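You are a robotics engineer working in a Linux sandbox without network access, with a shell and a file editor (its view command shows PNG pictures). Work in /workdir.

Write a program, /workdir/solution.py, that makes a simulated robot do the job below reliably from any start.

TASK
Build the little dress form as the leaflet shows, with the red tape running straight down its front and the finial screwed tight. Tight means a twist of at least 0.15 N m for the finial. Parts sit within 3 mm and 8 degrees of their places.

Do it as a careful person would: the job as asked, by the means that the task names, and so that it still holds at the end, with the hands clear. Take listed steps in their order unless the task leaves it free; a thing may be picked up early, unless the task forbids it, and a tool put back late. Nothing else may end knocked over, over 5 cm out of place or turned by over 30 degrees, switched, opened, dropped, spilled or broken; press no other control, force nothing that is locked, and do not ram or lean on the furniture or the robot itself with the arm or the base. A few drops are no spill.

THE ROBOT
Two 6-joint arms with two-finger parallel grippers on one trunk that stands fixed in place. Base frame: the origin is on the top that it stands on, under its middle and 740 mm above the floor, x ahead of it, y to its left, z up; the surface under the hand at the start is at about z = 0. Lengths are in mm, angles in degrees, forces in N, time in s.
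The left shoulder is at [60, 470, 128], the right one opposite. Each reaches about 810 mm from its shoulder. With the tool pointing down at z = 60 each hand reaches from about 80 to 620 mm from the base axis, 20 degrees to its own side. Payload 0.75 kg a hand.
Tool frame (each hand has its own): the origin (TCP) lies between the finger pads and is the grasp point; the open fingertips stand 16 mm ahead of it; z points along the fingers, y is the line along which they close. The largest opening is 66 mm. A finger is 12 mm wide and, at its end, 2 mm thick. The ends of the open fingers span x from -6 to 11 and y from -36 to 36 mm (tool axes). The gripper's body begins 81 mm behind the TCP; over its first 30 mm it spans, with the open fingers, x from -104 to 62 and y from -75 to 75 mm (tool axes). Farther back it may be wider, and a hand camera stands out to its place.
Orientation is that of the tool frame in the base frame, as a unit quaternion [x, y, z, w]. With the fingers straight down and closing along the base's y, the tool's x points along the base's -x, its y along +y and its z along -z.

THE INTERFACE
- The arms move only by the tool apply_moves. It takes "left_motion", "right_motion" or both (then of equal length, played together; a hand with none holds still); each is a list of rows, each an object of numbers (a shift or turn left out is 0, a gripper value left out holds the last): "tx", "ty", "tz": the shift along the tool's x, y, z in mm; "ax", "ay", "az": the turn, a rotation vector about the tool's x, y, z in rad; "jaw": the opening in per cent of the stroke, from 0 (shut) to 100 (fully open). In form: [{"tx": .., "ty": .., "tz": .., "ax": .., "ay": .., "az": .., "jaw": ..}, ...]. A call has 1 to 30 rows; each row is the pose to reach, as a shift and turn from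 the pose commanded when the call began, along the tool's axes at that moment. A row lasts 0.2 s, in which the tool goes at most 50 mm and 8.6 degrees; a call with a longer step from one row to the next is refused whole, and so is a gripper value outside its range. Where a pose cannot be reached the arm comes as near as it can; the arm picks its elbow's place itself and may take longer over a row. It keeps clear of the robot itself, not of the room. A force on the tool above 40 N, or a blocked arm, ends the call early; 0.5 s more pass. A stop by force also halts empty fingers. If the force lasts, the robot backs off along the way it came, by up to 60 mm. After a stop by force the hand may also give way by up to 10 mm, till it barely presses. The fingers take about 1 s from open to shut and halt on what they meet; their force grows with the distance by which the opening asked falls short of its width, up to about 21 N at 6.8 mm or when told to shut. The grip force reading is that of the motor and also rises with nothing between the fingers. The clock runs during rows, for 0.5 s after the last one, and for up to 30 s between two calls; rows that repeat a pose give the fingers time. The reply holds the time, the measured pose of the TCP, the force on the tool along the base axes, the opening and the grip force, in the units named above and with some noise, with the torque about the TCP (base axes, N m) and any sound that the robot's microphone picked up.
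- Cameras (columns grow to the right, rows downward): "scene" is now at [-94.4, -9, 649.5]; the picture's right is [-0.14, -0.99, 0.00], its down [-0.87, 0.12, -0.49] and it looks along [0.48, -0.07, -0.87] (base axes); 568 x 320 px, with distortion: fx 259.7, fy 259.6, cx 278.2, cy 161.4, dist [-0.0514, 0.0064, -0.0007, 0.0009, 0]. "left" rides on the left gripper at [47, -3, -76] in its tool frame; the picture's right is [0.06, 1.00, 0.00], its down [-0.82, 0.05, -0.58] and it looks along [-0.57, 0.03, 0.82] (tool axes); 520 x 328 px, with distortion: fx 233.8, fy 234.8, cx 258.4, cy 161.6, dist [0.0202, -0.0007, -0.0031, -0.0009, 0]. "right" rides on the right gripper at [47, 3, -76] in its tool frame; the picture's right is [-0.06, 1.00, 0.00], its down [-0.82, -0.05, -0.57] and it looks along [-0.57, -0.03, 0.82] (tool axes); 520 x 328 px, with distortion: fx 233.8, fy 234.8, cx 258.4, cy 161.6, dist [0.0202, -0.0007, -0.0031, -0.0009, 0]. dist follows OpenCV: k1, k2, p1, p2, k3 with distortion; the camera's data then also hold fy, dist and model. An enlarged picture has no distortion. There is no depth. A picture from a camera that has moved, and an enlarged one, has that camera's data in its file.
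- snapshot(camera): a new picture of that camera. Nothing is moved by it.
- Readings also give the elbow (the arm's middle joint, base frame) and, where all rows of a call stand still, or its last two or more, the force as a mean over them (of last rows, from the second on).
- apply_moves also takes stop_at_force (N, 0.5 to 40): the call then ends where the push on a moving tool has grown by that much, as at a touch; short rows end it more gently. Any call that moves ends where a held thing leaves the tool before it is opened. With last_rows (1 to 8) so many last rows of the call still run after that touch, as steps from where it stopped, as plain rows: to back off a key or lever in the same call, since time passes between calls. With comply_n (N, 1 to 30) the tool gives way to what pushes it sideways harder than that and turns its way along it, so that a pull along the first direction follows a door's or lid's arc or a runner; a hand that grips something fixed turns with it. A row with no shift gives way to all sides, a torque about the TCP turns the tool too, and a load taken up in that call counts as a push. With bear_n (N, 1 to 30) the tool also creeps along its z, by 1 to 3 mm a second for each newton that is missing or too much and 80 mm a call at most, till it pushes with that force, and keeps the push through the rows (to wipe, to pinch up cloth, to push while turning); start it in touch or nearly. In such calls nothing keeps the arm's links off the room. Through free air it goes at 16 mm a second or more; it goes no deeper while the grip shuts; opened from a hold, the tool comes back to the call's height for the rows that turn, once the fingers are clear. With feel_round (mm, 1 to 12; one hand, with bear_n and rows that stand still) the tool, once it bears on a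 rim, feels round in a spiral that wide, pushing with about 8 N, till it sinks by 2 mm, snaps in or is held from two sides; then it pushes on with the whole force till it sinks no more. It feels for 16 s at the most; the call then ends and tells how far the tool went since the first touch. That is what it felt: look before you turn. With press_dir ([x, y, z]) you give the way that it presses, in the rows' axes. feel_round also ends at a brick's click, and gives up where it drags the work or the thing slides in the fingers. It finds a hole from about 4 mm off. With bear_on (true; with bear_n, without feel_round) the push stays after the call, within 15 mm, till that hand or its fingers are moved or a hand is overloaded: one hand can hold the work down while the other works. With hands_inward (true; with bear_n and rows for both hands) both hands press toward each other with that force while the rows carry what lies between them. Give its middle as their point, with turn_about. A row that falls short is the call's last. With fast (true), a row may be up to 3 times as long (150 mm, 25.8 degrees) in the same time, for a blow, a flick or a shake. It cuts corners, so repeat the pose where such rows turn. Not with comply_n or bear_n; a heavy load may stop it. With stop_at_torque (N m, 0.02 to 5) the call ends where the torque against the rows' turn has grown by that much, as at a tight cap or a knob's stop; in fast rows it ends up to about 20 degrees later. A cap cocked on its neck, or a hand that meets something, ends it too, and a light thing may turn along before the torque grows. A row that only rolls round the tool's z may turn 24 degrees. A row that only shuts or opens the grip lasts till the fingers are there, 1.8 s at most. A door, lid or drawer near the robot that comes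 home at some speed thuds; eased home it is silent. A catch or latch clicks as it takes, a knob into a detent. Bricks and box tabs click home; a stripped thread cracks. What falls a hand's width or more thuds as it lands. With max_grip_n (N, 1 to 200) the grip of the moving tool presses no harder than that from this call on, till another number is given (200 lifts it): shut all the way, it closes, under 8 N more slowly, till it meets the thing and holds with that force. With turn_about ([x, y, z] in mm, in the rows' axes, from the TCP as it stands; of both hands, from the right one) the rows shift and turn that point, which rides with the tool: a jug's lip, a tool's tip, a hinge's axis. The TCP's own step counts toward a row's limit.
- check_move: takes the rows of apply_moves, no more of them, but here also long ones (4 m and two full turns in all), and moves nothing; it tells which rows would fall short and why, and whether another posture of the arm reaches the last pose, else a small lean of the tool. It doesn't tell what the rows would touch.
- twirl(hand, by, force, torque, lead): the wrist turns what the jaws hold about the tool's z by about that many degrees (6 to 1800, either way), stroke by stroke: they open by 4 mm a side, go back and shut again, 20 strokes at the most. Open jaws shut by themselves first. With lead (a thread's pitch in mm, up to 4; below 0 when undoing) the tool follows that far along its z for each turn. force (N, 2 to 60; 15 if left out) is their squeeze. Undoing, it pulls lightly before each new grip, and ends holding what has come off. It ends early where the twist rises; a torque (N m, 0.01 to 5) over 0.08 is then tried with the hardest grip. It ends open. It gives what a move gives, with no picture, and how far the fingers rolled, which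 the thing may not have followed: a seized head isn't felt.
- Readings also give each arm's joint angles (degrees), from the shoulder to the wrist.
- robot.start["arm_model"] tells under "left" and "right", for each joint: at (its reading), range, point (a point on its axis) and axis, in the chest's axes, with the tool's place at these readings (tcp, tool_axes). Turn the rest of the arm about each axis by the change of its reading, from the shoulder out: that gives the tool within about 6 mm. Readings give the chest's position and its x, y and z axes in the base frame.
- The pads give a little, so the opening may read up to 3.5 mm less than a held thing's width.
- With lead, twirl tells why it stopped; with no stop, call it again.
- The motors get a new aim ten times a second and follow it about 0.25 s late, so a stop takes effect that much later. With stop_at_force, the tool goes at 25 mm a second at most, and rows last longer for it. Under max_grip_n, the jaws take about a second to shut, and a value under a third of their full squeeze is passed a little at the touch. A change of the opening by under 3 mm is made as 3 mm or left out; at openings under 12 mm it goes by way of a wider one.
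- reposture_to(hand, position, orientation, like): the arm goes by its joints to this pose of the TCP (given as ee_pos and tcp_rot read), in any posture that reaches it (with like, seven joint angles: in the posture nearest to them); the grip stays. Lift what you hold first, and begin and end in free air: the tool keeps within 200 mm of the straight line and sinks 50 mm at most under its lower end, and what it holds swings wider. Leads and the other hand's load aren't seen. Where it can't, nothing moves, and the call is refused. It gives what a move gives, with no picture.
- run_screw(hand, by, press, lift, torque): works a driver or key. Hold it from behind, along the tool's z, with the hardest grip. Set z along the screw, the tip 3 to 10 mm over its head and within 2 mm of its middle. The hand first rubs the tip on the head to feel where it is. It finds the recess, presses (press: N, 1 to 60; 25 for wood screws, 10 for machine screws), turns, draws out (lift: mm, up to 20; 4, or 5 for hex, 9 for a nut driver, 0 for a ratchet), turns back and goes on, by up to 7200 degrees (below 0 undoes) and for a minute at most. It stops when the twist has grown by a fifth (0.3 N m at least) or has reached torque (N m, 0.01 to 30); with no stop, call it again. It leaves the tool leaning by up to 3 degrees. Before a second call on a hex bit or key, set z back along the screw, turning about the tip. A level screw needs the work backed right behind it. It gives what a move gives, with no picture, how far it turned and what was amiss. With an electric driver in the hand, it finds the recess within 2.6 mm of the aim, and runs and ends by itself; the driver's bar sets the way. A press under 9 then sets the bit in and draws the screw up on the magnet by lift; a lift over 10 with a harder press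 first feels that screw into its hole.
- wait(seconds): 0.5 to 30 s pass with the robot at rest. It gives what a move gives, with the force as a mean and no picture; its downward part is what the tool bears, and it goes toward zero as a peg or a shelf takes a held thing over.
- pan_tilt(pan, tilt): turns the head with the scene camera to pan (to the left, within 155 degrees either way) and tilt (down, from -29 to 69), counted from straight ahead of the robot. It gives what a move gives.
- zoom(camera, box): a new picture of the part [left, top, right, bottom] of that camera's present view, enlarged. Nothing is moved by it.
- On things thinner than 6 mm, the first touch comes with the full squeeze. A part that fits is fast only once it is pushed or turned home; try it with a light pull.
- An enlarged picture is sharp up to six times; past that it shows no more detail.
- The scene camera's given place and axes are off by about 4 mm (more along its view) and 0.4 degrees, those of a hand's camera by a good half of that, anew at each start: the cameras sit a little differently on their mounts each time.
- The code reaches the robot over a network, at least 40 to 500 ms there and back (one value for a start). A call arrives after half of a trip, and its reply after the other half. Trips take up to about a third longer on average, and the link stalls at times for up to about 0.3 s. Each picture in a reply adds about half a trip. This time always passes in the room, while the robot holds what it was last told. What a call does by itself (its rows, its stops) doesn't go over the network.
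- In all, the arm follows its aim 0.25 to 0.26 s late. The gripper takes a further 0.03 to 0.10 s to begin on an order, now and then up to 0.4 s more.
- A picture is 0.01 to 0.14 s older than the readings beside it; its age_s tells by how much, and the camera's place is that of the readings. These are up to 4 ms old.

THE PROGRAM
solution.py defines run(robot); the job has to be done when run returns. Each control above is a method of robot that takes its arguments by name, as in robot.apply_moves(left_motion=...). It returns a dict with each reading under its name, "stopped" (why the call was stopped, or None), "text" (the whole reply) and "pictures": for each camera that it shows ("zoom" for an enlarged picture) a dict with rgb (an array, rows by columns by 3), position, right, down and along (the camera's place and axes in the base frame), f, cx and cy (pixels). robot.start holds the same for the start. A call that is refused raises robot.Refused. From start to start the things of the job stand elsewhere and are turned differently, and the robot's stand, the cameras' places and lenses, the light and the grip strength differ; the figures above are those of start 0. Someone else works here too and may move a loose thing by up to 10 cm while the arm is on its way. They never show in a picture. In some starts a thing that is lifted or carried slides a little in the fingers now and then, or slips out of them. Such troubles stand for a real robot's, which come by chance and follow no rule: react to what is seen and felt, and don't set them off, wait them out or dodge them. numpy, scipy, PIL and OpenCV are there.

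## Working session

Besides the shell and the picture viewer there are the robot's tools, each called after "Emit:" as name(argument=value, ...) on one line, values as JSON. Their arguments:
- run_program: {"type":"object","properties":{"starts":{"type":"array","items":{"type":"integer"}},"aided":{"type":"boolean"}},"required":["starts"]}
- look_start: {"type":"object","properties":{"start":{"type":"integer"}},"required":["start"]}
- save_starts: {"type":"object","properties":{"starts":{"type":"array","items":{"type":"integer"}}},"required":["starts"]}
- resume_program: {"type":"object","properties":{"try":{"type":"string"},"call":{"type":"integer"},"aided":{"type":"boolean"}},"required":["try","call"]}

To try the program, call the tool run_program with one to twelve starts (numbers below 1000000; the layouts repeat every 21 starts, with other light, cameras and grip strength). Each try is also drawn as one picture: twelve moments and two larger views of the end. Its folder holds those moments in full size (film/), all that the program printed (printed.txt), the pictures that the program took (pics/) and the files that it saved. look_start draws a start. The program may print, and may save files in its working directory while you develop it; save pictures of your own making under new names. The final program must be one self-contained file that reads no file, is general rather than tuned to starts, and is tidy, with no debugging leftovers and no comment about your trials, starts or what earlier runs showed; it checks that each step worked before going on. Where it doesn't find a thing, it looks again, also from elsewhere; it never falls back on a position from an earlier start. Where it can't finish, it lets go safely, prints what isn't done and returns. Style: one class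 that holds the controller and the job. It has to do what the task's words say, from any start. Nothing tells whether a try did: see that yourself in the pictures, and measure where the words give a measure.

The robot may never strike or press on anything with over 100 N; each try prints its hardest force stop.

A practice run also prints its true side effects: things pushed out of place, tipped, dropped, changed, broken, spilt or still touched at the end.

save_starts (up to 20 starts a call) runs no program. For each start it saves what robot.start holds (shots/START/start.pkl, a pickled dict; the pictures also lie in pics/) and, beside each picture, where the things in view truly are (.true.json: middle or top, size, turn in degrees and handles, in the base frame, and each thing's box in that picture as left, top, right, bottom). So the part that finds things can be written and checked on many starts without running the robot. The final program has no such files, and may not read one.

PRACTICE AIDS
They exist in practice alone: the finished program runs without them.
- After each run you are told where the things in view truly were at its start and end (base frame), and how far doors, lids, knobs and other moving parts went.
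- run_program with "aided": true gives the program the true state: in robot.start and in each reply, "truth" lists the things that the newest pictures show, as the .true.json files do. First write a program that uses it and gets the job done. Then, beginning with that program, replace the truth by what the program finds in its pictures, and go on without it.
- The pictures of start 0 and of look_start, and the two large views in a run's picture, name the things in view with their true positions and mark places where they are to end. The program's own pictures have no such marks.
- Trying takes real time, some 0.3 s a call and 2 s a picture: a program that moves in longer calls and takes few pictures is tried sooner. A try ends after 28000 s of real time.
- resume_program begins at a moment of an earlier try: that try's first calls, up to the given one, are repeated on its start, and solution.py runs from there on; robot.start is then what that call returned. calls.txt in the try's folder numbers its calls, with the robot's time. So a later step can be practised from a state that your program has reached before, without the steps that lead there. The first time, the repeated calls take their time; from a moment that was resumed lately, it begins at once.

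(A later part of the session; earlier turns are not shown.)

```bash
cd /workdir/dev; cat src/d_room.py src/e_core.py
```

```text
# ------------------------------------------------------------------ room for the arm
# The arm is a set of balls (x, y, z, radius) on its links; obstacles are upright prisms with
# rounded corners (pose of the middle, half sizes of the flat core, corner radius, half height).
UPPER_BALLS = np.array([(0, 0, 130, 36), (0, 0, 200, 36), (10, 0, 270, 42), (60, 0, 300, 45)], float)
FORE_BALLS = np.array([(0, 0, 60, 36), (0, 0, 115, 34), (0, 0, 170, 38), (0, 0, 220, 50),
                       (0, 0, 260, 50), (0, 0, 300, 44)], float)
HAND_BALLS = np.array([(0, 0, -158, 40), (0, 0, -118, 36), (0, 28, -93, 31), (0, -28, -93, 31),
                       (0, 55, -93, 31), (0, -55, -93, 31), (-48, 0, -115, 26), (-80, 0, -112, 34),
                       (47, 0, -86, 18)], float)
FINGER_BALLS = np.array([(3, 1, 11, 6), (3, 2, 2, 8), (3, 4, -10, 11), (3, 7, -28, 16),
                         (3, 12, -54, 23)], float)
TIP = np.array([2.9, 0, 16.5])
REACH_OF_ROOM = 660
HEAD_AXIS = -160
BODY_BALLS = len(UPPER_BALLS) + len(FORE_BALLS) + len(HAND_BALLS)


def prism(T, core, radius, half_height):
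    return Record(into=inv(T), size=np.array([*core, radius, half_height], float))


def pillar(x, y, radius, height):
    return prism(shift(x, y, height / 2), (0, 0), radius, height / 2)


def part_prisms(name, T):
    found = []
    for solid in SOLIDS[name]:
        a, b, h = (solid.high - solid.low) / 2
        found.append(prism(T @ shift(*(solid.high + solid.low) / 2), (a - min(a, b), 0), b, h))
    return found


def part_balls(name):
    """Balls that fill a carried part, in its own frame."""
    a, b, _ = SOLIDS[name][0].high
    radius = min(b, BODY_HEIGHT[name] / 2, 12)
    around = np.linspace(0, 2 * np.pi, 8, endpoint=False)
    return np.array([((a - radius) * np.cos(t), (b - radius) * np.sin(t), z, radius + 2)
                     for t in around for z in {radius, BODY_HEIGHT[name] - radius}])


def stand_prisms(shoulders):
    """The head's post and the arms' pedestals."""
    found = [pillar(0, 0, 52, 45), pillar(0, 0, 35, 100),
             prism(shift(-80, 0, 370) @ turn(1, -16.5 * DEG), (0, 0), 20, 300)]
    for x, y, _ in shoulders:
        found += [pillar(x, y, 125, 34), pillar(x, y, 105, 88),
                  prism(shift(x - 130, y, 40), (60, 35), 25, 40)]
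    return found


def leaflet_prisms(T):
    sheet = T @ turn(0, -LEAFLET_LEAN) @ shift(z=LEAFLET_LENGTH / 2)
    half = LEAFLET_WIDTH / 2
    return [prism(sheet, (half, 0), 8, LEAFLET_LENGTH / 2), prism(T @ shift(0, 150, 130), (half, 40), 8, 130),
            prism(T @ shift(0, 90, 50), (half, 35), 8, 50)]


def gaps(balls, prisms):
    """Distance of each ball from the nearest prism."""
    into, size = np.array([p.into for p in prisms]), np.array([p.size for p in prisms])
    local = abs(np.einsum("pij,...j->...pi", into[:, :3, :3], balls[..., :3]) + into[:, :3, 3])
    side = norm(np.maximum(local[..., :2] - size[:, :2], 0), axis=-1) - size[:, 2]
    top = local[..., 2] - size[:, 3]
    distance = np.hypot(np.maximum(side, 0), np.maximum(top, 0)) + np.minimum(np.maximum(side, top), 0)
    return distance.min(-1) - balls[..., 3]


def tool_turn(azimuth, lean):
    """Fingers down, the camera looking toward the azimuth, then leaning that way."""
    return turn(2, azimuth) @ turn(1, -lean) @ FINGERS_DOWN


def upright(T):
    return T[2, 2] > np.cos(20 * DEG)


def grips(name, standing):
    """Tool poses in a part's frame: from above by its tenon or rod, and if it lies, also by its body."""
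    found, any_way = [], range(0, 360, 15)
    for azimuth in (0, 90, 180, 270) if name in TENONED else any_way:
        crosswise = name in TENONED and azimuth % 180 > 0
        width = 20 if crosswise else 2 * SOLIDS[name][name not in ROUND].high[1]
        for lean in range(-30, 31, 10) if standing else range(-50, 51, 10):
            tool = (shift(z=GRIP_HEIGHT[name] + 4.7 * abs(np.sin(lean * DEG)))
                    @ tool_turn(azimuth * DEG, lean * DEG) @ shift(*-TIP))
            if standing or name in TAPED:
                found.append(Record(tool=tool, width=width, cost=abs(lean) / 10 + 2 * crosswise,
                                    kind=(azimuth * (name not in ROUND), lean)))
    for height in () if standing else BODY_GRIPS[name]:
        for azimuth in any_way if name in ROUND + ("column",) else (0, 180):
            for lean in range(-180, 180, 10):
                for depth in (2, 7):
                    tool = shift(z=height) @ tool_turn(azimuth * DEG, lean * DEG) @ shift(*(0, 0, depth) - TIP)
                    found.append(Record(tool=tool, width=2 * SOLIDS[name][0].high[1],
                                        cost=abs(lean) / 10 - depth / 7, kind=None))
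    return found


# ------------------------------------------------------------------ the job
# The filter's state. An arm: joint offsets, pedestal pose, camera mount, passing error of the
# tool. The scene camera: mount, passing error. A part: its step from a stored pose.
SLOTS = {"left": np.arange(24), "right": np.arange(24, 48), "scene": np.arange(48, 60)}
SLOTS.update({name: np.arange(6) + 60 + 6 * k for k, name in enumerate(PARTS)})
PASSING = {"left": spread(0.7, 0.7, 0.2, 0.2), "right": spread(0.7, 0.7, 0.2, 0.2),
           "scene": spread(0.3, 0.3, 0.06, 0.06)}
STIRRED = np.array([0.04, 0.12, 0.15, 0.12, 0.12, 0.12]) * DEG
ROW_KEYS = ("tx", "ty", "tz", "ax", "ay", "az")
SIGHT = 18 * DEG
LOOSE = spread(3, 3, 5, 5)


def other_hand(hand):
    return HANDS[hand == "left"]


class Setback(Exception):
    """A step did not work out."""


class DressFormBuilder:
    def __init__(self, robot):
        self.robot = robot
        start = robot.start
        chest = pose(np.array(start["chest axes"]).T, start["chest position"])
        self.arms = {}
        self.x = np.zeros(60 + 6 * len(PARTS))
        self.P = np.zeros((len(self.x), len(self.x)))
        for hand in HANDS:
            shoulder = carry(chest, np.array(start["arm_model"][hand]["point"][1]))
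            self.arms[hand] = Record(shoulder=shoulder, calibrated=False, load=None, q=None, parked=None, used=[])
            offsets = np.diag(np.square(np.array([1.2, 0.7, 0.7, 3.5, 3.5, 3.5]) * DEG))
            for k, block in enumerate((offsets, spread(7, 5, 0.5, 0.5), spread(1.8, 1.8, 0.3, 0.3),
                                       PASSING[hand])):
                self.loosen(SLOTS[hand][6 * k:6 * k + 6], block)
        self.loosen(SLOTS["scene"][:6], spread(3.5, 6, 0.35, 0.35))
        self.loosen(SLOTS["scene"][6:], PASSING["scene"])
        self.read(start)
        for hand, arm in self.arms.items():
            arm.mount = inv(forward(arm.shoulder, arm.q)) @ camera_pose(start["pictures"][hand])
            arm.command = arm.q
        self.head = camera_pose(start["pictures"]["scene"])
        self.lenses = start["pictures"]
        self.stored = {}
        self.stack = []
        self.tape_seen = set()
        self.front = None
        self.failed_grips = []
        self.last_seen = np.zeros(3)
        self.upright = True
        self.furniture = stand_prisms([arm.shoulder for arm in self.arms.values()])
        self.random = np.random.default_rng(0)

    # -------------------------------------------------------------- what is believed
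    def read(self, reply):
        self.reply = reply
        for hand, arm in self.arms.items():
            T = pose(quaternion_matrix(reply[hand + "_tcp_rot"]), reply[hand + "_ee_pos"])
            q = backward(arm.shoulder, T)
            if arm.q is not None and abs(q - arm.q).max() > 0.1 * DEG:
                self.forget_passing(hand, np.exp(-norm(q - arm.q) / (60 * DEG)))
            arm.q, arm.opening = q, reply[hand + "_opening"]
        return reply

    def loosen(self, slots, covariance):
        self.P[np.ix_(slots, slots)] += covariance

    def forget_passing(self, name, kept):
        slots = SLOTS[name][-6:]
        self.x[slots] *= kept
        self.P[slots] *= kept
        self.P[:, slots] *= kept
        self.loosen(slots, (1 - kept ** 2) * PASSING[name])

    def pedestal(self, hand, x):
        return shift(*self.arms[hand].shoulder) @ nudge(x[SLOTS[hand][6:12]])

    def tool(self, hand, x=None, q=None):
        """The true pose of a tool, at its present joint readings or at others."""
        x = self.x if x is None else x
        q = (self.arms[hand].q if q is None else q) + x[SLOTS[hand][:6]]
        return self.pedestal(hand, x) @ forward(np.zeros(3), q) @ nudge(x[SLOTS[hand][18:]])

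    def posture(self, hand, T):
        """The joint readings at which a tool truly has pose T."""
        errors = self.x[SLOTS[hand]]
        bare = inv(self.pedestal(hand, self.x)) @ T @ inv(nudge(errors[18:]))
        return backward(np.zeros(3), bare) - errors[:6]

    def camera(self, name, x=None):
        x = self.x if x is None else x
        if name == "scene":
            return self.head @ nudge(x[SLOTS[name][:6]] + x[SLOTS[name][6:]])
        return self.tool(name, x) @ self.arms[name].mount @ nudge(x[SLOTS[name][12:18]])

    def holder(self, name):
        return next((hand for hand in HANDS if self.arms[hand].load == name), None)

    def grip_pose(self, name, x=None):
        """A part's pose in the tool that holds it, else in the base frame."""
        return self.stored[name] @ nudge((self.x if x is None else x)[SLOTS[name]])

    def place(self, name, x=None):
        T, hand = self.grip_pose(name, x), self.holder(name)
        return T if hand is None else self.tool(hand, x) @ T

    def slopes(self, function, x, names):
        """A function of the state and its derivatives by the errors of the named things."""
        names = set(names) | {self.holder(name) for name in names} - {None}
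        value = function(x)
        J = np.zeros((len(value), len(x)))
        for i in np.concatenate([SLOTS[name] for name in names]):
            size = 0.1 if self.P[i, i] > 0.02 else 1e-3
            moved = x.copy()
            moved[i] += size
            J[:, i] = (function(moved) - value) / size
        return value, J

    def learn(self, misfit, names, noise, limit=np.inf):
        """Takes in a measurement whose misfit should be nil, unless it is too surprising."""
        x = self.x
        for _ in range(4):
            value, J = self.slopes(misfit, x, names)
            news = -value - J @ (self.x - x)
            weight = inv(J @ self.P @ J.T + noise)
            gain = self.P @ J.T @ weight
            x, last = self.x + gain @ news, x
            if abs(x - last)[SLOTS[names[0]][3:6]].max() < 0.3 * DEG:
                break
        surprise = news @ weight @ news
        if surprise < limit:
            rest = np.eye(len(x)) - gain @ J
            self.P = rest @ self.P @ rest.T + gain @ noise @ gain.T + np.diag((0.02 * (x - self.x)) ** 2)
            self.x = x
        return surprise

    def assume(self, name, T, doubt):
        """Starts afresh with a part at pose T."""
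        slots = SLOTS[name]
        self.stored[name] = T
        self.x[slots] = self.P[slots] = self.P[:, slots] = 0
        self.loosen(slots, doubt)

    def rebase(self, name, function, names):
        """Gives a part the pose that a function of the state yields, with its doubt carried over."""
        T = function(self.x)
        F = np.eye(len(self.x))
        F[SLOTS[name]] = self.slopes(lambda x: between(T, function(x)), self.x, names)[1]
        self.stored[name], self.x[SLOTS[name]], self.P = T, 0, F @ self.P @ F.T

    # -------------------------------------------------------------- looking
    def finger_poses(self, hand):
        half = self.arms[hand].opening / 2
        return [self.tool(hand) @ shift(3, 0, 0) @ turn(2, side) @ shift(0, half, 0) for side in (0, np.pi)]

    def take(self, camera, box=None):
        if box is None:
            picture = self.robot.snapshot(camera=camera)["pictures"][camera]
        else:
            picture = self.robot.zoom(camera=camera, box=[int(round(b)) for b in box])["pictures"]["zoom"]
        if camera == "scene":
            self.head = camera_pose(picture)
            self.forget_passing("scene", 0.5)
        view = view_of(picture)
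        view.camera = camera
        return view

    def furnish(self, view):
        """Enters in a view what may hide things from its camera."""
        into = inv(self.camera(view.camera))
        view.solids = [(name, solid, into @ self.place(name)) for name in self.stored for solid in SOLIDS[name]]
        view.solids += [(None, FINGER, into @ T) for hand in HANDS for T in self.finger_poses(hand)]
        balls = np.vstack([self.balls(hand, self.arms[hand].q)[:BODY_BALLS]
                           for hand in HANDS if hand != view.camera])
        view.balls = np.c_[carry(into, balls[:, :3]), 0.9 * balls[:, 3]]

    def measure(self, view, name, least=0.55):
        """Fits a part in a view and learns from it: True if found, False if not, None if out of sight."""
        def relative(x):
            return inv(self.camera(view.camera, x)) @ self.place(name, x)

        expected, names = relative(self.x), (view.camera, name)
        at = pixels(view, expected[:3, 3])
        if expected[2, 3] < 30 or (abs(at - view.size / 2) > view.size).any():
            return None
        self.furnish(view)
        J = self.slopes(lambda x: between(expected, relative(x)), self.x, names)[1]
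        fit = fit_part(view, name, expected, J @ self.P @ J.T)
        if fit is None:
            return None
        fit.surprise = np.inf
        if fit.share > least and fit.count >= 15:
            fit.surprise = self.learn(lambda x: between(fit.measured, relative(x)), names,
                                      fit.covariance + spread(0.08, 0.08, 0.1, 0.1), limit=30)
        self.note(view, name, fit)
        if fit.surprise < 30 and name in TAPED and name not in self.tape_seen:
            self.read_tape(view, name)
        return bool(fit.surprise < 30)

    def read_tape(self, view, name):
        """Turns the belief about a section round if its tape shows on the other side."""
        front, back = tape_sides(view, materials(view), name, inv(self.camera(view.camera)) @ self.place(name))
        red, plain = ([share is not None and test(share) for share in (front, back)]
                      for test in (lambda share: share > 0.6, lambda share: share < 0.1))
        self.say("tape", name, front, back)
        if (red[0] or plain[1]) != (red[1] or plain[0]):
            self.tape_seen.add(name)
            if red[1] or plain[0]:
                offset = 2 * np.mean(SOLIDS[name][0].rows[:, 3])
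                self.rebase(name, lambda x: self.grip_pose(name, x) @ shift(y=offset) @ turn(2, np.pi), (name,))
                self.loosen(SLOTS[name], spread(1.5, 0.1, 0.1, 1.5))
                self.measure(view, name)

    def note(self, view, name, fit):
        pass

    def track(self, view, name, doubt):
        """Measures a part that may have shifted by about the doubt."""
        found = self.measure(view, name)
        if found is False:
            self.loosen(SLOTS[name], doubt)
            found = self.measure(view, name)
        return found

    def middle(self, name):
        return carry(self.place(name), middle_of(name))

    def box(self, camera, point, width):
        """The part of a camera's picture that shows so many mm round a point, or None."""
        lens = self.lenses[camera]
        local = carry(inv(self.camera(camera)), np.array(point, float))
        flat = local[:2] / max(local[2], 1)
        k1, k2 = lens.get("dist", (0, 0))[:2]
        at = [lens["cx"], lens["cy"]] + lens["f"] * flat * (1 + k1 * flat @ flat + k2 * (flat @ flat) ** 2)
        size = np.array(lens["rgb"].shape[1::-1])
        half = size / size[1] * np.clip(lens["f"] * width / 2 / max(local[2], 1), size[1] / 12, size[1] / 2)
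        if local[2] < 1 or (abs(at - size / 2) > size / 2 - half[1] / 2).any():
            return None
        at = np.clip(at, half, size - half)
        return [*(at - half), *(at + half)]

    def turn_head(self, point):
        away = np.array(point, float) - self.head[:3, 3]
        pan = np.arctan2(point[1], point[0] - HEAD_AXIS) / DEG
        tilt = np.arctan2(-away[2], np.hypot(away[0], away[1])) / DEG
        self.aim_head(pan, tilt)

    def aim_head(self, pan, tilt):
        self.read(self.robot.pan_tilt(pan=float(np.clip(pan, -150, 150)), tilt=float(np.clip(tilt, 0, 68))))
        return self.take("scene")

    def close_up(self, point, width):
        """An enlarged picture from the head, which turns if it has to."""
        if self.box("scene", point, width) is None:
            self.turn_head(point)
        return self.take("scene", self.box("scene", point, width))

    # -------------------------------------------------------------- room and routes
    def balls(self, hand, q, opening=None, load=None):
        """The arm as balls in the base frame, for one or many postures; load is (part, grip pose)."""
        half = (self.arms[hand].opening if opening is None else opening) / 2
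        finger = FINGER_BALLS + [0, half, 0, 0]
        on_tool = [HAND_BALLS, finger, finger * [1, -1, 1, 1]]
        if load:
            filling = part_balls(load[0])
            on_tool.append(np.c_[carry(load[1], filling[:, :3]), filling[:, 3]])
        found = []
        frames = links(np.zeros(3), q + self.x[SLOTS[hand][:6]])
        for (axes, origin), balls in zip(frames, (UPPER_BALLS, FORE_BALLS, np.vstack(on_tool))):
            centres = np.einsum("...ij,bj->...bi", axes, balls[:, :3]) + origin[..., None, :]
            centres = carry(self.pedestal(hand, self.x), centres)
            found.append(np.concatenate([centres, balls[:, 3:] + 0 * centres[..., :1]], -1))
        return np.concatenate(found, -2)

    def things(self, but=()):
        """The furniture and the parts that are not in a hand."""
        names = [name for name in self.stored if name not in but and not self.holder(name)]
        return self.furniture + [found for name in names for found in part_prisms(name, self.place(name))]

    def obstacles(self, hand):
        other = other_hand(hand)
        balls = self.balls(other, self.arms[other].q, load=self.load_of(other))
        return self.things() + [prism(shift(*ball[:3]), (0, 0), ball[3] + 10, ball[3] + 10) for ball in balls[1::2]]

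    def room(self, hand, q, prisms, opening=None, load=None, table=0.0):
        """The least gap round the arm in each posture; the table counts as so much lower."""
        balls = self.balls(hand, q, opening, load)
        over_table = balls[..., 2] - balls[..., 3] + table
        from_walls = REACH_OF_ROOM - abs(balls[..., :2]).max(-1) - balls[..., 3]
        upper, gripper = balls[..., :len(UPPER_BALLS), None, :], balls[..., None, BODY_BALLS - len(HAND_BALLS):, :]
        folded = norm(upper[..., :3] - gripper[..., :3], axis=-1) - upper[..., 3] - gripper[..., 3]
        return np.minimum(np.min([gaps(balls, prisms), over_table, from_walls], axis=(0, -1)),
                          folded.min((-1, -2)) - 10)

    def load_of(self, hand):
        name = self.arms[hand].load
        return name and (name, self.grip_pose(name))

    def route(self, hand, goal):
        """Postures that lead to the goal by straight runs of the joints, clear of everything."""
        arm, prisms, load = self.arms[hand], self.obstacles(hand), self.load_of(hand)
        margin = 20 if arm.calibrated else 45
        ends = np.array([arm.q, goal])
        end_room = np.minimum(self.room(hand, ends, prisms, load=load) - 1.5, margin)
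        end_places = links(arm.shoulder, ends)[2][1]

        def free(a, b):
            run = np.linspace(a, b, int(abs(b - a).max() / (1.5 * DEG)) + 2)
            away = norm(links(arm.shoulder, run)[2][1][:, None] - end_places, axis=2)
            needed = np.minimum(margin, (end_room + 0.2 * away).min(1))
            return (self.room(hand, run, prisms, load=load) >= needed).all()

        if free(*ends):
            return [goal]
        nodes = list(ends)
        for q in ends:
            nodes += [self.posture(hand, shift(z=up) @ self.tool(hand, q=q)) for up in (30, 70, 130, 200)]
        for _ in range(150):
            q = ends[0] + self.random.uniform(-0.2, 1.2, 6) * (ends[1] - ends[0])
            q = q + self.random.normal(0, 15 * DEG, 6) * [1, 1, 1, 0.3, 0, 2]
            q[4] = np.pi - q[1] - q[2] + self.random.uniform(-30, 10) * DEG
            nodes.append(q)
        nodes = np.array(nodes)
        usable = self.room(hand, nodes, prisms, load=load) >= margin
        nodes = nodes[(usable & [within_limits(q) for q in nodes]) | (np.arange(len(nodes)) < 2)]
        cost = norm((nodes[:, None] - nodes) * [1.5, 1.5, 1, 0.5, 0.5, 0.3], axis=2) + 0.1
        checked = set()
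        for _ in range(400):
            length, parents = dijkstra(cost, indices=1, return_predecessors=True)
            if np.isinf(length[0]):
                break
            path = [0]
            while path[-1] != 1:
                path.append(parents[path[-1]])
            for leg in zip(path, path[1:]):
                if leg not in checked and not free(nodes[leg[0]], nodes[leg[1]]):
                    cost[leg] = cost[leg[::-1]] = np.inf
                    break
                checked.add(leg)
            else:
                return list(nodes[path[1:]])
        raise Setback("there is no free way for the arm")

    # -------------------------------------------------------------- moving
    def rows(self, hand, commands):
        arm = self.arms[hand]
        origin = forward(arm.shoulder, arm.command)
        return [dict(zip(ROW_KEYS, between(origin, forward(arm.shoulder, q)).tolist())) for q in commands]

    def accepts(self, hand, postures):
        """Whether the robot itself would go through these postures."""
        rows = self.rows(hand, [q - droop(q) for q in postures])
        return "short" not in self.robot.check_move(**{hand + "_motion": rows})["text"]

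    def send(self, hand, commands, jaw=None, **options):
        """Plays joint commands as rows."""
        arm, rows = self.arms[hand], self.rows(hand, commands)
        if jaw is not None:
            rows = [dict(row, jaw=float(np.clip(jaw / 0.66, 0, 100))) for row in rows]
        reply = self.read(self.robot.apply_moves(**{hand + "_motion": rows}, **options))
        arm.command = commands[-1]
        if reply["stopped"] or "short" in reply["text"]:
            arm.command = arm.q
            raise Setback(f"the {hand} arm did not get through: {reply['stopped'] or 'it fell short'}")

    def pull(self, hand):
        """How far the command and gravity pull at each joint."""
        arm = self.arms[hand]
        return arm.command + droop(arm.q) - arm.q

    def revise_command(self, hand, moved):
        """Corrects the believed command, which no reading tells, by where the joints came to rest."""
        arm, pull = self.arms[hand], self.pull(hand)
        limit = play(arm.q)
        true = np.where(abs(moved) > STIRRED, np.sign(moved) * limit, np.clip(pull, -limit, limit))
        arm.command = arm.command + 0.4 * np.clip(true - pull, -0.8 * DEG, 0.8 * DEG)

    def run_joints(self, hand, run, pace, in_air=True):
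        """Follows close-set postures, the command leading each joint by its droop and play."""
        arm, pull, commands = self.arms[hand], self.pull(hand), []
        last, moved = arm.q, np.zeros(6)
        for q in run:
            step = np.where(abs(q - last) > 0.04 * DEG, q - last, 0)
            last, moved = last + step, np.where(step * moved < 0, 0, moved) + step
            pull = np.where(moved, np.sign(moved) * play(q), pull)
            commands.append(q - droop(q) + pull)
        rows = paced(arm.shoulder, np.array([arm.command] + commands), pace)
        for first in range(0, len(rows), 30):
            self.send(hand, rows[first:first + 30])
        if in_air:
            self.revise_command(hand, np.where(abs(moved) > 0.3 * DEG, moved, 0))

    def travel(self, hand, goal):
        for q in self.route(hand, goal):
            self.run_joints(hand, np.linspace(self.arms[hand].q, q, 60)[1:], 30 if self.arms[hand].load else 42)

    def glide(self, hand, T, pace=8, in_air=True):
        """Moves the tool straight to pose T."""
        origin = self.tool(hand)
        step = between(origin, T)
        run = np.array([self.posture(hand, origin @ nudge(share * step)) for share in np.linspace(0, 1, 21)[1:]])
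        if not within_limits(run[-1], -3 * DEG):
            raise Setback("a pose is out of reach")
        self.run_joints(hand, run, pace, in_air)

    def trim(self, hand, point, goal, in_air=True):
        """Shifts the command so that a point of the tool comes nearest to the goal; gives what is left.

        Small turns are not carried out reliably, so there is none. The shift is chosen by its
        mean outcome under the joints' play and the scatter of the motors' aim.
        """
        arm, draw = self.arms[hand], self.random.normal
        now, aim, limit = carry(self.tool(hand), point), forward(arm.shoulder, arm.command), play(arm.q)
        effect = np.array([carry(self.tool(hand, q=arm.q + 1e-3 * unit), point) - now for unit in np.eye(6)]) / 1e-3
        drive = np.array([backward(arm.shoulder, shift(*-0.5 * unit) @ aim) - arm.command for unit in np.eye(3)]) / -0.5
        pulls = self.pull(hand) + draw(0, 0.35, (60, 3)) @ drive + draw(0, 0.03 * DEG, (60, 6))
        pulls = np.vstack([pulls, 2 * self.pull(hand) - pulls])
        best = goal - now
        for width in (2, 0.7, 0.2):
            shifts = best + draw(0, width, (150, 3))
            pulled = pulls + (shifts @ drive)[:, None]
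            miss = now + (pulled - np.clip(pulled, -limit, limit)) @ effect - goal
            best = shifts[np.square(miss * [1, 1, 0.4]).sum((1, 2)).argmin()]
        before = arm.q
        self.send(hand, [backward(arm.shoulder, shift(*share * best) @ aim) for share in (0.6, 1)])
        if in_air:
            self.revise_command(hand, arm.q - before)
        return carry(self.tool(hand), point) - goal

    def set_jaws(self, hand, opening, **options):
        self.send(hand, [self.arms[hand].command] * 2, jaw=opening, **options)

    def eye_pose(self, hand, point, distance, azimuth, slant):
        """The tool pose whose camera sees the point ahead of the fingers, so far off the vertical."""
        sight = np.array([-np.sin(SIGHT), 0, np.cos(SIGHT)])
        spot = self.arms[hand].mount[:3, 3] + distance * sight
        return shift(*point) @ tool_turn(azimuth, slant - SIGHT) @ shift(*-spot)
```

```bash
cd /workdir/dev; cat src/f_job.py; cat dbg.py; cat e11.py; cat m10.py
```

```text
    def is_parked(self, hand):
        arm = self.arms[hand]
        return arm.parked is not None and abs(arm.q - arm.parked).max() < 3 * DEG

    def park(self, hand):
        arm = self.arms[hand]
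        if not self.is_parked(hand):
            self.travel(hand, self.posture(hand, shift(260, arm.shoulder[1], 300) @ FINGERS_DOWN))
            arm.parked = arm.q

    def clear_view(self):
        """Takes the hands aside by a way that is free wherever the parts and the leaflet stand."""
        for hand, arm in self.arms.items():
            (x, y, z), side = self.tool(hand)[:3, 3], np.sign(arm.shoulder[1])
            self.glide(hand, shift(min(x, 290), side * max(side * y, 150), max(z, 230)) @ FINGERS_DOWN, 30)
        for hand in HANDS:
            self.park(hand)

    def viewpoints(self, hand, point, distances, slants, azimuths=(-np.pi, np.pi)):
        """Postures from which the hand's camera sees the point, the nearest first."""
        draw, arm = self.random.uniform, self.arms[hand]
        found = [self.posture(hand, self.eye_pose(hand, point, draw(*distances), draw(*azimuths),
                                                  draw(*slants) * DEG)) for _ in range(80)]
        found = np.array([q for q in found if within_limits(q, 4 * DEG)]).reshape(-1, 6)
        room = self.room(hand, found, self.things(), load=self.load_of(hand))
        found = found[room > (25 if arm.calibrated else 50)]
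        return found[np.argsort(norm((found - arm.q) * [2, 2, 2, 2, 2, 1], axis=1))]

    def hover(self, point, distances, slants, azimuths=(-np.pi, np.pi)):
        """Brings the camera of a free hand to see a point; gives that hand, or None."""
        for hand in sorted(HANDS, key=lambda hand: norm(self.arms[hand].shoulder - point)):
            choice = self.viewpoints(hand, point, distances, slants, azimuths)
            if len(choice) and not self.arms[hand].load:
                self.park(other_hand(hand))
                self.travel(hand, choice[0])
                return hand

    # -------------------------------------------------------------- finding things
    def missing(self):
        return [name for name in PARTS if name not in self.stored]

    def forget(self, name):
        self.stored.pop(name, None)
        self.tape_seen.discard(name)
        if name in self.stack:
            del self.stack[self.stack.index(name):]

    def find_front(self):
        """The form is to face the way that the leaflet faces."""
        for pan, tilt in ((0, 50), (0, 68), (45, 55), (-45, 55), (110, 68), (-110, 68), (150, 68), (-150, 68)):
            view = self.aim_head(pan, tilt)
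            leaflet = find_leaflet(view, self.camera("scene"), materials(view))
            if leaflet is not None:
                self.furniture += leaflet_prisms(leaflet)
                self.front = -leaflet[:3, 1]
                return
        raise Setback("the leaflet was not found")

    def known_pixels(self, view):
        mask = np.zeros(view.size[::-1], bool)
        for name in self.stored:
            T = inv(self.camera(view.camera)) @ self.place(name)
            if T[2, 3] > 80:
                mask |= grown(silhouette(view, name, T), 2 * view.f / T[2, 3])
        return mask

    def adopt(self, view, name, T):
        """Takes in a part newly seen at pose T; an upright one that touches no other stands flat on the table."""
        balls, eye = part_balls(name), self.camera(view.camera)
        others = [found for other in self.stored for found in part_prisms(other, self.place(other))]
        flat = T[2, 2] > np.cos(6 * DEG) and abs(T[2, 3]) < 8
        flat &= not others or gaps(np.c_[carry(T, balls[:, :3]), balls[:, 3] - 2], others).min() > 0
        self.assume(name, T, 0)
        self.rebase(name, lambda x: self.camera(view.camera, x) @ inv(eye) @ T, (view.camera,))
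        self.loosen(SLOTS[name], spread(8, 8, 6, 4))
        if not self.measure(view, name):
            self.forget(name)
        elif flat:
            self.learn(lambda x: self.place(name, x)[2, [0, 1, 3]], (name,), np.diag([0.002, 0.002, 0.1]) ** 2)

    def identify(self, camera, point):
        """Looks closely at a place, and takes in the missing part that lies there, if any."""
        box = self.box(camera, point, 150)
        if box is None:
            return
        view = self.take(camera, box)
        self.furnish(view)
        eye, stuff, known = self.camera(camera), materials(view), self.known_pixels(view)
        found = [(0, None, None)]
        for rests in (slice(1), slice(1, None)):
            found += [(score, name, T) for name in self.missing()
                      for score, T in guesses(view, eye, stuff, name, point, RESTING[name][rests], known)]
            score, name, T = max(found, key=lambda guess: guess[0])
            if len(self.missing()) > 3 and score > 0.65:
                break
        self.say("identify", point.round(), " ".join("%s:%.2f/%.1f" % (n, s, T[2, 2]) for s, n, T in sorted(found, key=lambda g: -g[0])[:5] if n))
        if score > 0.58:
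            self.adopt(view, name, T)

    def seek_on_stack(self, camera):
        """Looks whether the part that comes next lies on the stack, seated or not."""
        self.count_stack()
        while self.stack and len(self.stack) < len(PARTS) and PARTS[len(self.stack)] in self.missing():
            name = PARTS[len(self.stack)]
            box = self.box(camera, carry(self.seat(name), middle_of(name)), 130)
            if box is None:
                return
            view = self.take(camera, box)
            self.furnish(view)
            into, found = inv(self.camera(camera)), []
            for angle in (0, np.pi)[:1 + (name in TAPED)]:
                for rise in (0, ENTRY[name] / 2, ENTRY[name]):
                    fit = fit_part(view, name, into @ self.seat(name) @ turn(2, angle) @ shift(z=rise), LOOSE / 4)
                    found += [(fit.share, fit.pose)] if fit else []
            share, T = max(found, key=lambda guess: guess[0], default=(0, None))
            if share < 0.7:
                return
            self.adopt(view, name, inv(into) @ T)
            self.count_stack()
            if name not in self.stack:
                return

    def lookouts(self, hands_first):
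        """Brings a camera to one place after the other, and names it each time."""
        head = [(0, 68), (0, 50), (40, 62), (-40, 62), (100, 68), (-100, 68)]
        spots = [(x, y, 0) for x in (200, 40, 340) for y in (0, 170, -170, 340, -340)]
        for pan, tilt in [] if hands_first else head:
            self.aim_head(pan, tilt)
            yield "scene"
        for spot in sorted(spots, key=lambda spot: norm(spot - self.last_seen)):
            hand = self.hover(np.array(spot), (270, 330), (5, 30))
            if hand:
                yield hand

    def survey(self, hands_first=False):
        """Finds the parts whose places are not known."""
        lookouts = self.lookouts(hands_first)
        while self.missing():
            camera = next(lookouts, None)
            if camera is None:
                raise Setback("not found: " + ", ".join(self.missing()))
            self.seek_on_stack(camera)
            view = self.take(camera)
            points = blobs(view, self.camera(camera), materials(view), self.known_pixels(view))
            for point in points[:2 * len(self.missing()) + 4]:
                if self.missing() and all(norm(self.middle(name) - point) > 15 for name in self.stored):
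                    self.identify(camera, point)
        self.count_stack()

    def review(self):
        """Checks from the head that each part still is where it is believed to be."""
        for name in PARTS:
            if name in self.stored and not self.holder(name):
                view = self.close_up(self.middle(name), 150 if name == "foot" else 110)
                if self.track(view, name, spread(1.5, 1, 1.5, 3)) is False:
                    self.last_seen = self.middle(name)
                    self.forget(name)

    def calibrate(self, hand):
        """Looks at the foot and its neighbours from many sides, which shows the arm's errors."""
        arm = self.arms[hand]
        self.park(other_hand(hand))
        for _ in range(12):
            foot = self.place("foot")[:3, 3]
            spot = foot + (len(arm.used) % 2) * 0.35 * (arm.shoulder - foot) * [1, 1, 0]
            choice = self.viewpoints(hand, spot, (200, 320), (5, 50))
            if not len(choice):
                continue
            apart = [norm((choice - q) * [2, 2, 2, 2, 2, 1], axis=1) for q in arm.used]
            self.travel(hand, choice[np.min(apart, axis=0).argmax() if apart else 0])
            view = self.take(hand)
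            near = sorted(self.stored, key=lambda name: (name != "foot", -SOLIDS[name][0].high[0]))
            if any([self.measure(view, name) for name in near]):
                arm.used.append(arm.q)
                arm.calibrated = len(arm.used) >= 3
            if len(arm.used) >= 7:
                return
        raise Setback(f"the {hand} hand's camera does not make out the parts")

    def find_tape(self, name):
        """Looks at a section from its front or back until it is clear where the tape is."""
        for attempt in range(6):
            if name in self.tape_seen:
                return
            azimuth = heading(self.place(name)) + (0.5 + attempt) * np.pi
            hand = self.hover(self.middle(name), (150, 260), (35, 65), (azimuth - 0.7, azimuth + 0.7))
            if hand and self.track(self.take(hand), name, LOOSE) is False:
                raise Setback(f"the {name} is not where it was")
        if name not in self.tape_seen:
            raise Setback(f"the tape of the {name} was not seen")
import pickle, time, signal, traceback
np.set_printoptions(precision=2, suppress=True, linewidth=200)
TRUE_NAME={'foot':'iron foot','column':'turned column','hem':'hem plate','hip':'hip section','waist':'waist section','bust':'bust section','shoulder':'shoulder section','neck':'neck piece','cap':'neck cap','finial':'finial'}
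OY={'hip':-1.75,'bust':2.8,'shoulder':1.0,'waist':-0.3}
def deg6(s): return np.r_[s[:3],s[3:]/DEG].round(1)
class Debug(DressFormBuilder):
    def __init__(s,robot,state=None):
        s.moves=[]; s.states={}; s.pending=[]; s.truth={}; s.views=[]; s.logf=open('log.txt','w'); s.t0=time.time()
        class Tap:
            def __getattr__(_,k):
                a=getattr(robot,k)
                if not callable(a): return a
                def f(**kw):
                    r=a(**kw)
                    for t in r.get('truth') or []: s.truth[t['name']]=t
                    if 'sound' in r.get('text','').lower() or 'heard' in r.get('text','').lower(): s.say('SOUND',{k:v for k,v in r.items() if 'sound' in k or 'hear' in k})
                    s.ncall+=1
                    return r
                return f
        s.ncall=0
        for t in robot.start.get('truth') or []: s.truth[t['name']]=t
        if state: s.__dict__.update(state); s.robot=Tap()
        else: super().__init__(Tap())
    def save(s):
        s.states[s.ncall]=pickle.dumps({k:v for k,v in s.__dict__.items() if k not in ('robot','moves','states','pending','views','logf','t0','lenses')}|{'lenses':{c:dict(l,rgb=np.zeros(l['rgb'].shape[:2]+(0,))) for c,l in s.lenses.items()}})
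    def send(s,hand,commands,jaw=None,**o):
        a=s.arms[hand]; m=Record(call=s.ncall+1,hand=hand,c0=a.command.copy(),q0=a.q.copy(),rows=np.array(commands),jaw=jaw,load=a.load,goal=getattr(s,'goal',None),who=[f.name for f in traceback.extract_stack()[-5:-1]])
        s.goal=None
        try: return super().send(hand,commands,jaw,**o)
        finally: m.q=a.q.copy(); m.force=s.reply[hand+'_force']; m.moment=s.reply[hand+'_moment']; s.moves.append(m)
    def run_joints(s,hand,run,*a,**k):
        s.goal=np.array(run[-1]); return super().run_joints(hand,run,*a,**k)
    def track(s,view,name,doubt):
        A=s.grip_pose(name); n=len(view.fits); r=super().track(view,name,doubt)
        if len(view.fits)>n+1 and view.fits[n].surprise>=30: s.say('TRACK',name,view.camera,r,deg6(between(A,s.grip_pose(name))),'v%d'%view.n)
        return r
    def say(s,*a):
        s.pending+=[('[%d]'%s.ncall,)+a]
    def out(s,*a): print(*a,file=s.logf,flush=True)
    def take(s,camera,box=None):
        v=super().take(camera,box); v.fits=[]; v.n=len(s.views); v.call=s.ncall; v.tag=getattr(s,'tag','')
        v.cam0=s.camera(camera); v.q={h:s.arms[h].q.copy() for h in HANDS}
        s.flush(); s.views.append(v); return v
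    def note(s,view,name,fit):
        view.fits.append(Record(name=name,pose=fit.pose,share=fit.share,count=fit.count,surprise=fit.surprise,at=fit.edges.at,solids=[(o,T) for o,_,T in view.solids],balls=view.balls,held=s.holder(name)))
    def flush(s):
        if s.views and hasattr(s.views[-1],'image'): s.flush1()
        for a in s.pending: s.out(*a)
        s.pending=[]
    def flush1(s):
        v=s.views[-1]; im=cv2.resize(v.rgb[:,:,::-1],None,fx=2,fy=2,interpolation=cv2.INTER_CUBIC)
        for f in v.fits:
            for p in f.at: cv2.circle(im,tuple(int(x) for x in (p+.5)*32-8),12,(255,0,255) if f.surprise<30 else (0,0,255),-1,cv2.LINE_AA,4)
        cv2.putText(im,'%d %s %s'%(v.n,v.camera,v.tag),(5,20),0,0.7,(0,255,255),2)
        cv2.imwrite('v%03d.jpg'%v.n,im if v.camera=='scene' else im,[cv2.IMWRITE_JPEG_QUALITY,88])
        s.out('   [%d] v'%v.call,v.n,v.camera,v.tag,' '.join('%s:%.2f/%d/%.0f'%(f.name,f.share,f.count,f.surprise) for f in v.fits))
        v.jpg=cv2.imencode('.jpg',v.rgb,[cv2.IMWRITE_JPEG_QUALITY,95,cv2.IMWRITE_JPEG_SAMPLING_FACTOR,cv2.IMWRITE_JPEG_SAMPLING_FACTOR_444])[1]
        del v.image,v.edge_maps,v.solids,v.rgb
    def dump(s):
        s.say('time',time.time()-s.t0); s.flush(); pickle.dump(s.views,open('views.pkl','wb')); s.save(); pickle.dump(s.states,open('states.pkl','wb')); pickle.dump(s.moves,open('moves.pkl','wb'))
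    def true_pose(s,name):
        t=s.truth.get(TRUE_NAME[name])
        return t and shift(t['centre'][0],t['centre'][1],0)@turn(2,t.get('yaw',-90)*DEG)@shift(0,OY.get(name,0),0)
    def told(s,name):
        t=s.truth.get(TRUE_NAME[name],{}); return t.get('centre'),t.get('yaw'),t.get('tilt')
    def est(s,name):
        T=s.place(name); return np.r_[(T@shift(0,-OY.get(name,0),FULL_HEIGHT[name]/2))[:3,3],heading(T)/DEG,np.arccos(min(1,T[2,2]))/DEG].round(1)
    def advance(s):
        s.tag=PARTS[len(s.stack)]; s.save(); return super().advance()
    def calibrate(s,h):
        if not any(a.used for a in s.arms.values()):
            for n in PARTS: s.say('found',n,s.est(n),s.told(n),n in s.tape_seen)
            s.say('front',s.front)
        s.tag='cal'; return super().calibrate(h)
    def recover(s,*a):
        s.tag='recover'; return super().recover(*a)
STATE=None; LIMIT=1500
def too_long(*a): raise TimeoutError('real time limit')
def run(robot):
    signal.signal(signal.SIGALRM,too_long); signal.alarm(LIMIT)
    s=Debug(robot,STATE and pickle.loads(STATE))
    try: work(s)
    except Exception:
        s.say(traceback.format_exc()); print(traceback.format_exc()[-200:])
    finally: signal.alarm(0); s.dump()
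def work(s):
    L=[]; s.clear_view()
    for h in HANDS:
        a=s.arms[h]; sg=np.sign(a.shoulder[1])
        for z,lean,below in ((100,0,65),(150,0,60),(200,0,55),(250,0,50),(275,20,18)):
            T=shift(185,0,z)@tool_turn(-sg*75*DEG,lean*DEG) if lean else shift(185,0,z)@FINGERS_DOWN
            point=carry(inv(T),T[:3,3]-[0,0,below]); goal=carry(T,point)
            s.run_joints(h,np.linspace(a.q,s.posture(h,shift(z=15)@T),40)[1:],30)
            for k in range(4):
                s.glide(h,shift(z=5)@T,5); R=[carry(s.tool(h),point)-goal-[0,0,5]]
                for rise in (4,2.7,1.4,0.1,-1.2,-2.5,-3.8):
                    R.append(s.trim(h,point,goal+[0,0,rise],rise>1))
                tilt=between(T,s.tool(h))[3:]/DEG
                s.glide(h,shift(z=8)@T,5); R.append(carry(s.tool(h),point)-goal-[0,0,8])
                L.append((h,z,np.array(R),tilt))
    pickle.dump(L,open('L.pkl','wb'))
from m2 import *
L=sum([pickle.load(open(d,'rb')) for d in sorted(glob.glob(f'../runs/{sys.argv[1]}_*/L.pkl'))],[])
for z in dict.fromkeys(l[1] for l in L):
    R=np.array([l[2] for l in L if l[1]==z]); print(z,len(R),{l[0] for l in L},'tilt',np.sqrt(np.mean([l[3]**2 for l in L if l[1]==z],0)))
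    for i in range(3): print('  ','xyz'[i],'mean',R[:,:,i].mean(0),'rms',np.sqrt((R[:,:,i]**2).mean(0)))
    rises=np.array([5,4,2.7,1.4,0.1,-1.2,-2.5,-3.8]); X=[]
    for r in R:
        h=r[:8,2]+rises; k=np.argmax(h<0); u=h[k-1]/(h[k-1]-h[k]); X.append(r[k-1,:2]*(1-u)+r[k,:2]*u)
    X=np.array(X); print('   at entry',np.sqrt((X**2).mean(0)),'within .4:',(abs(X).max(1)<.4).mean())
```

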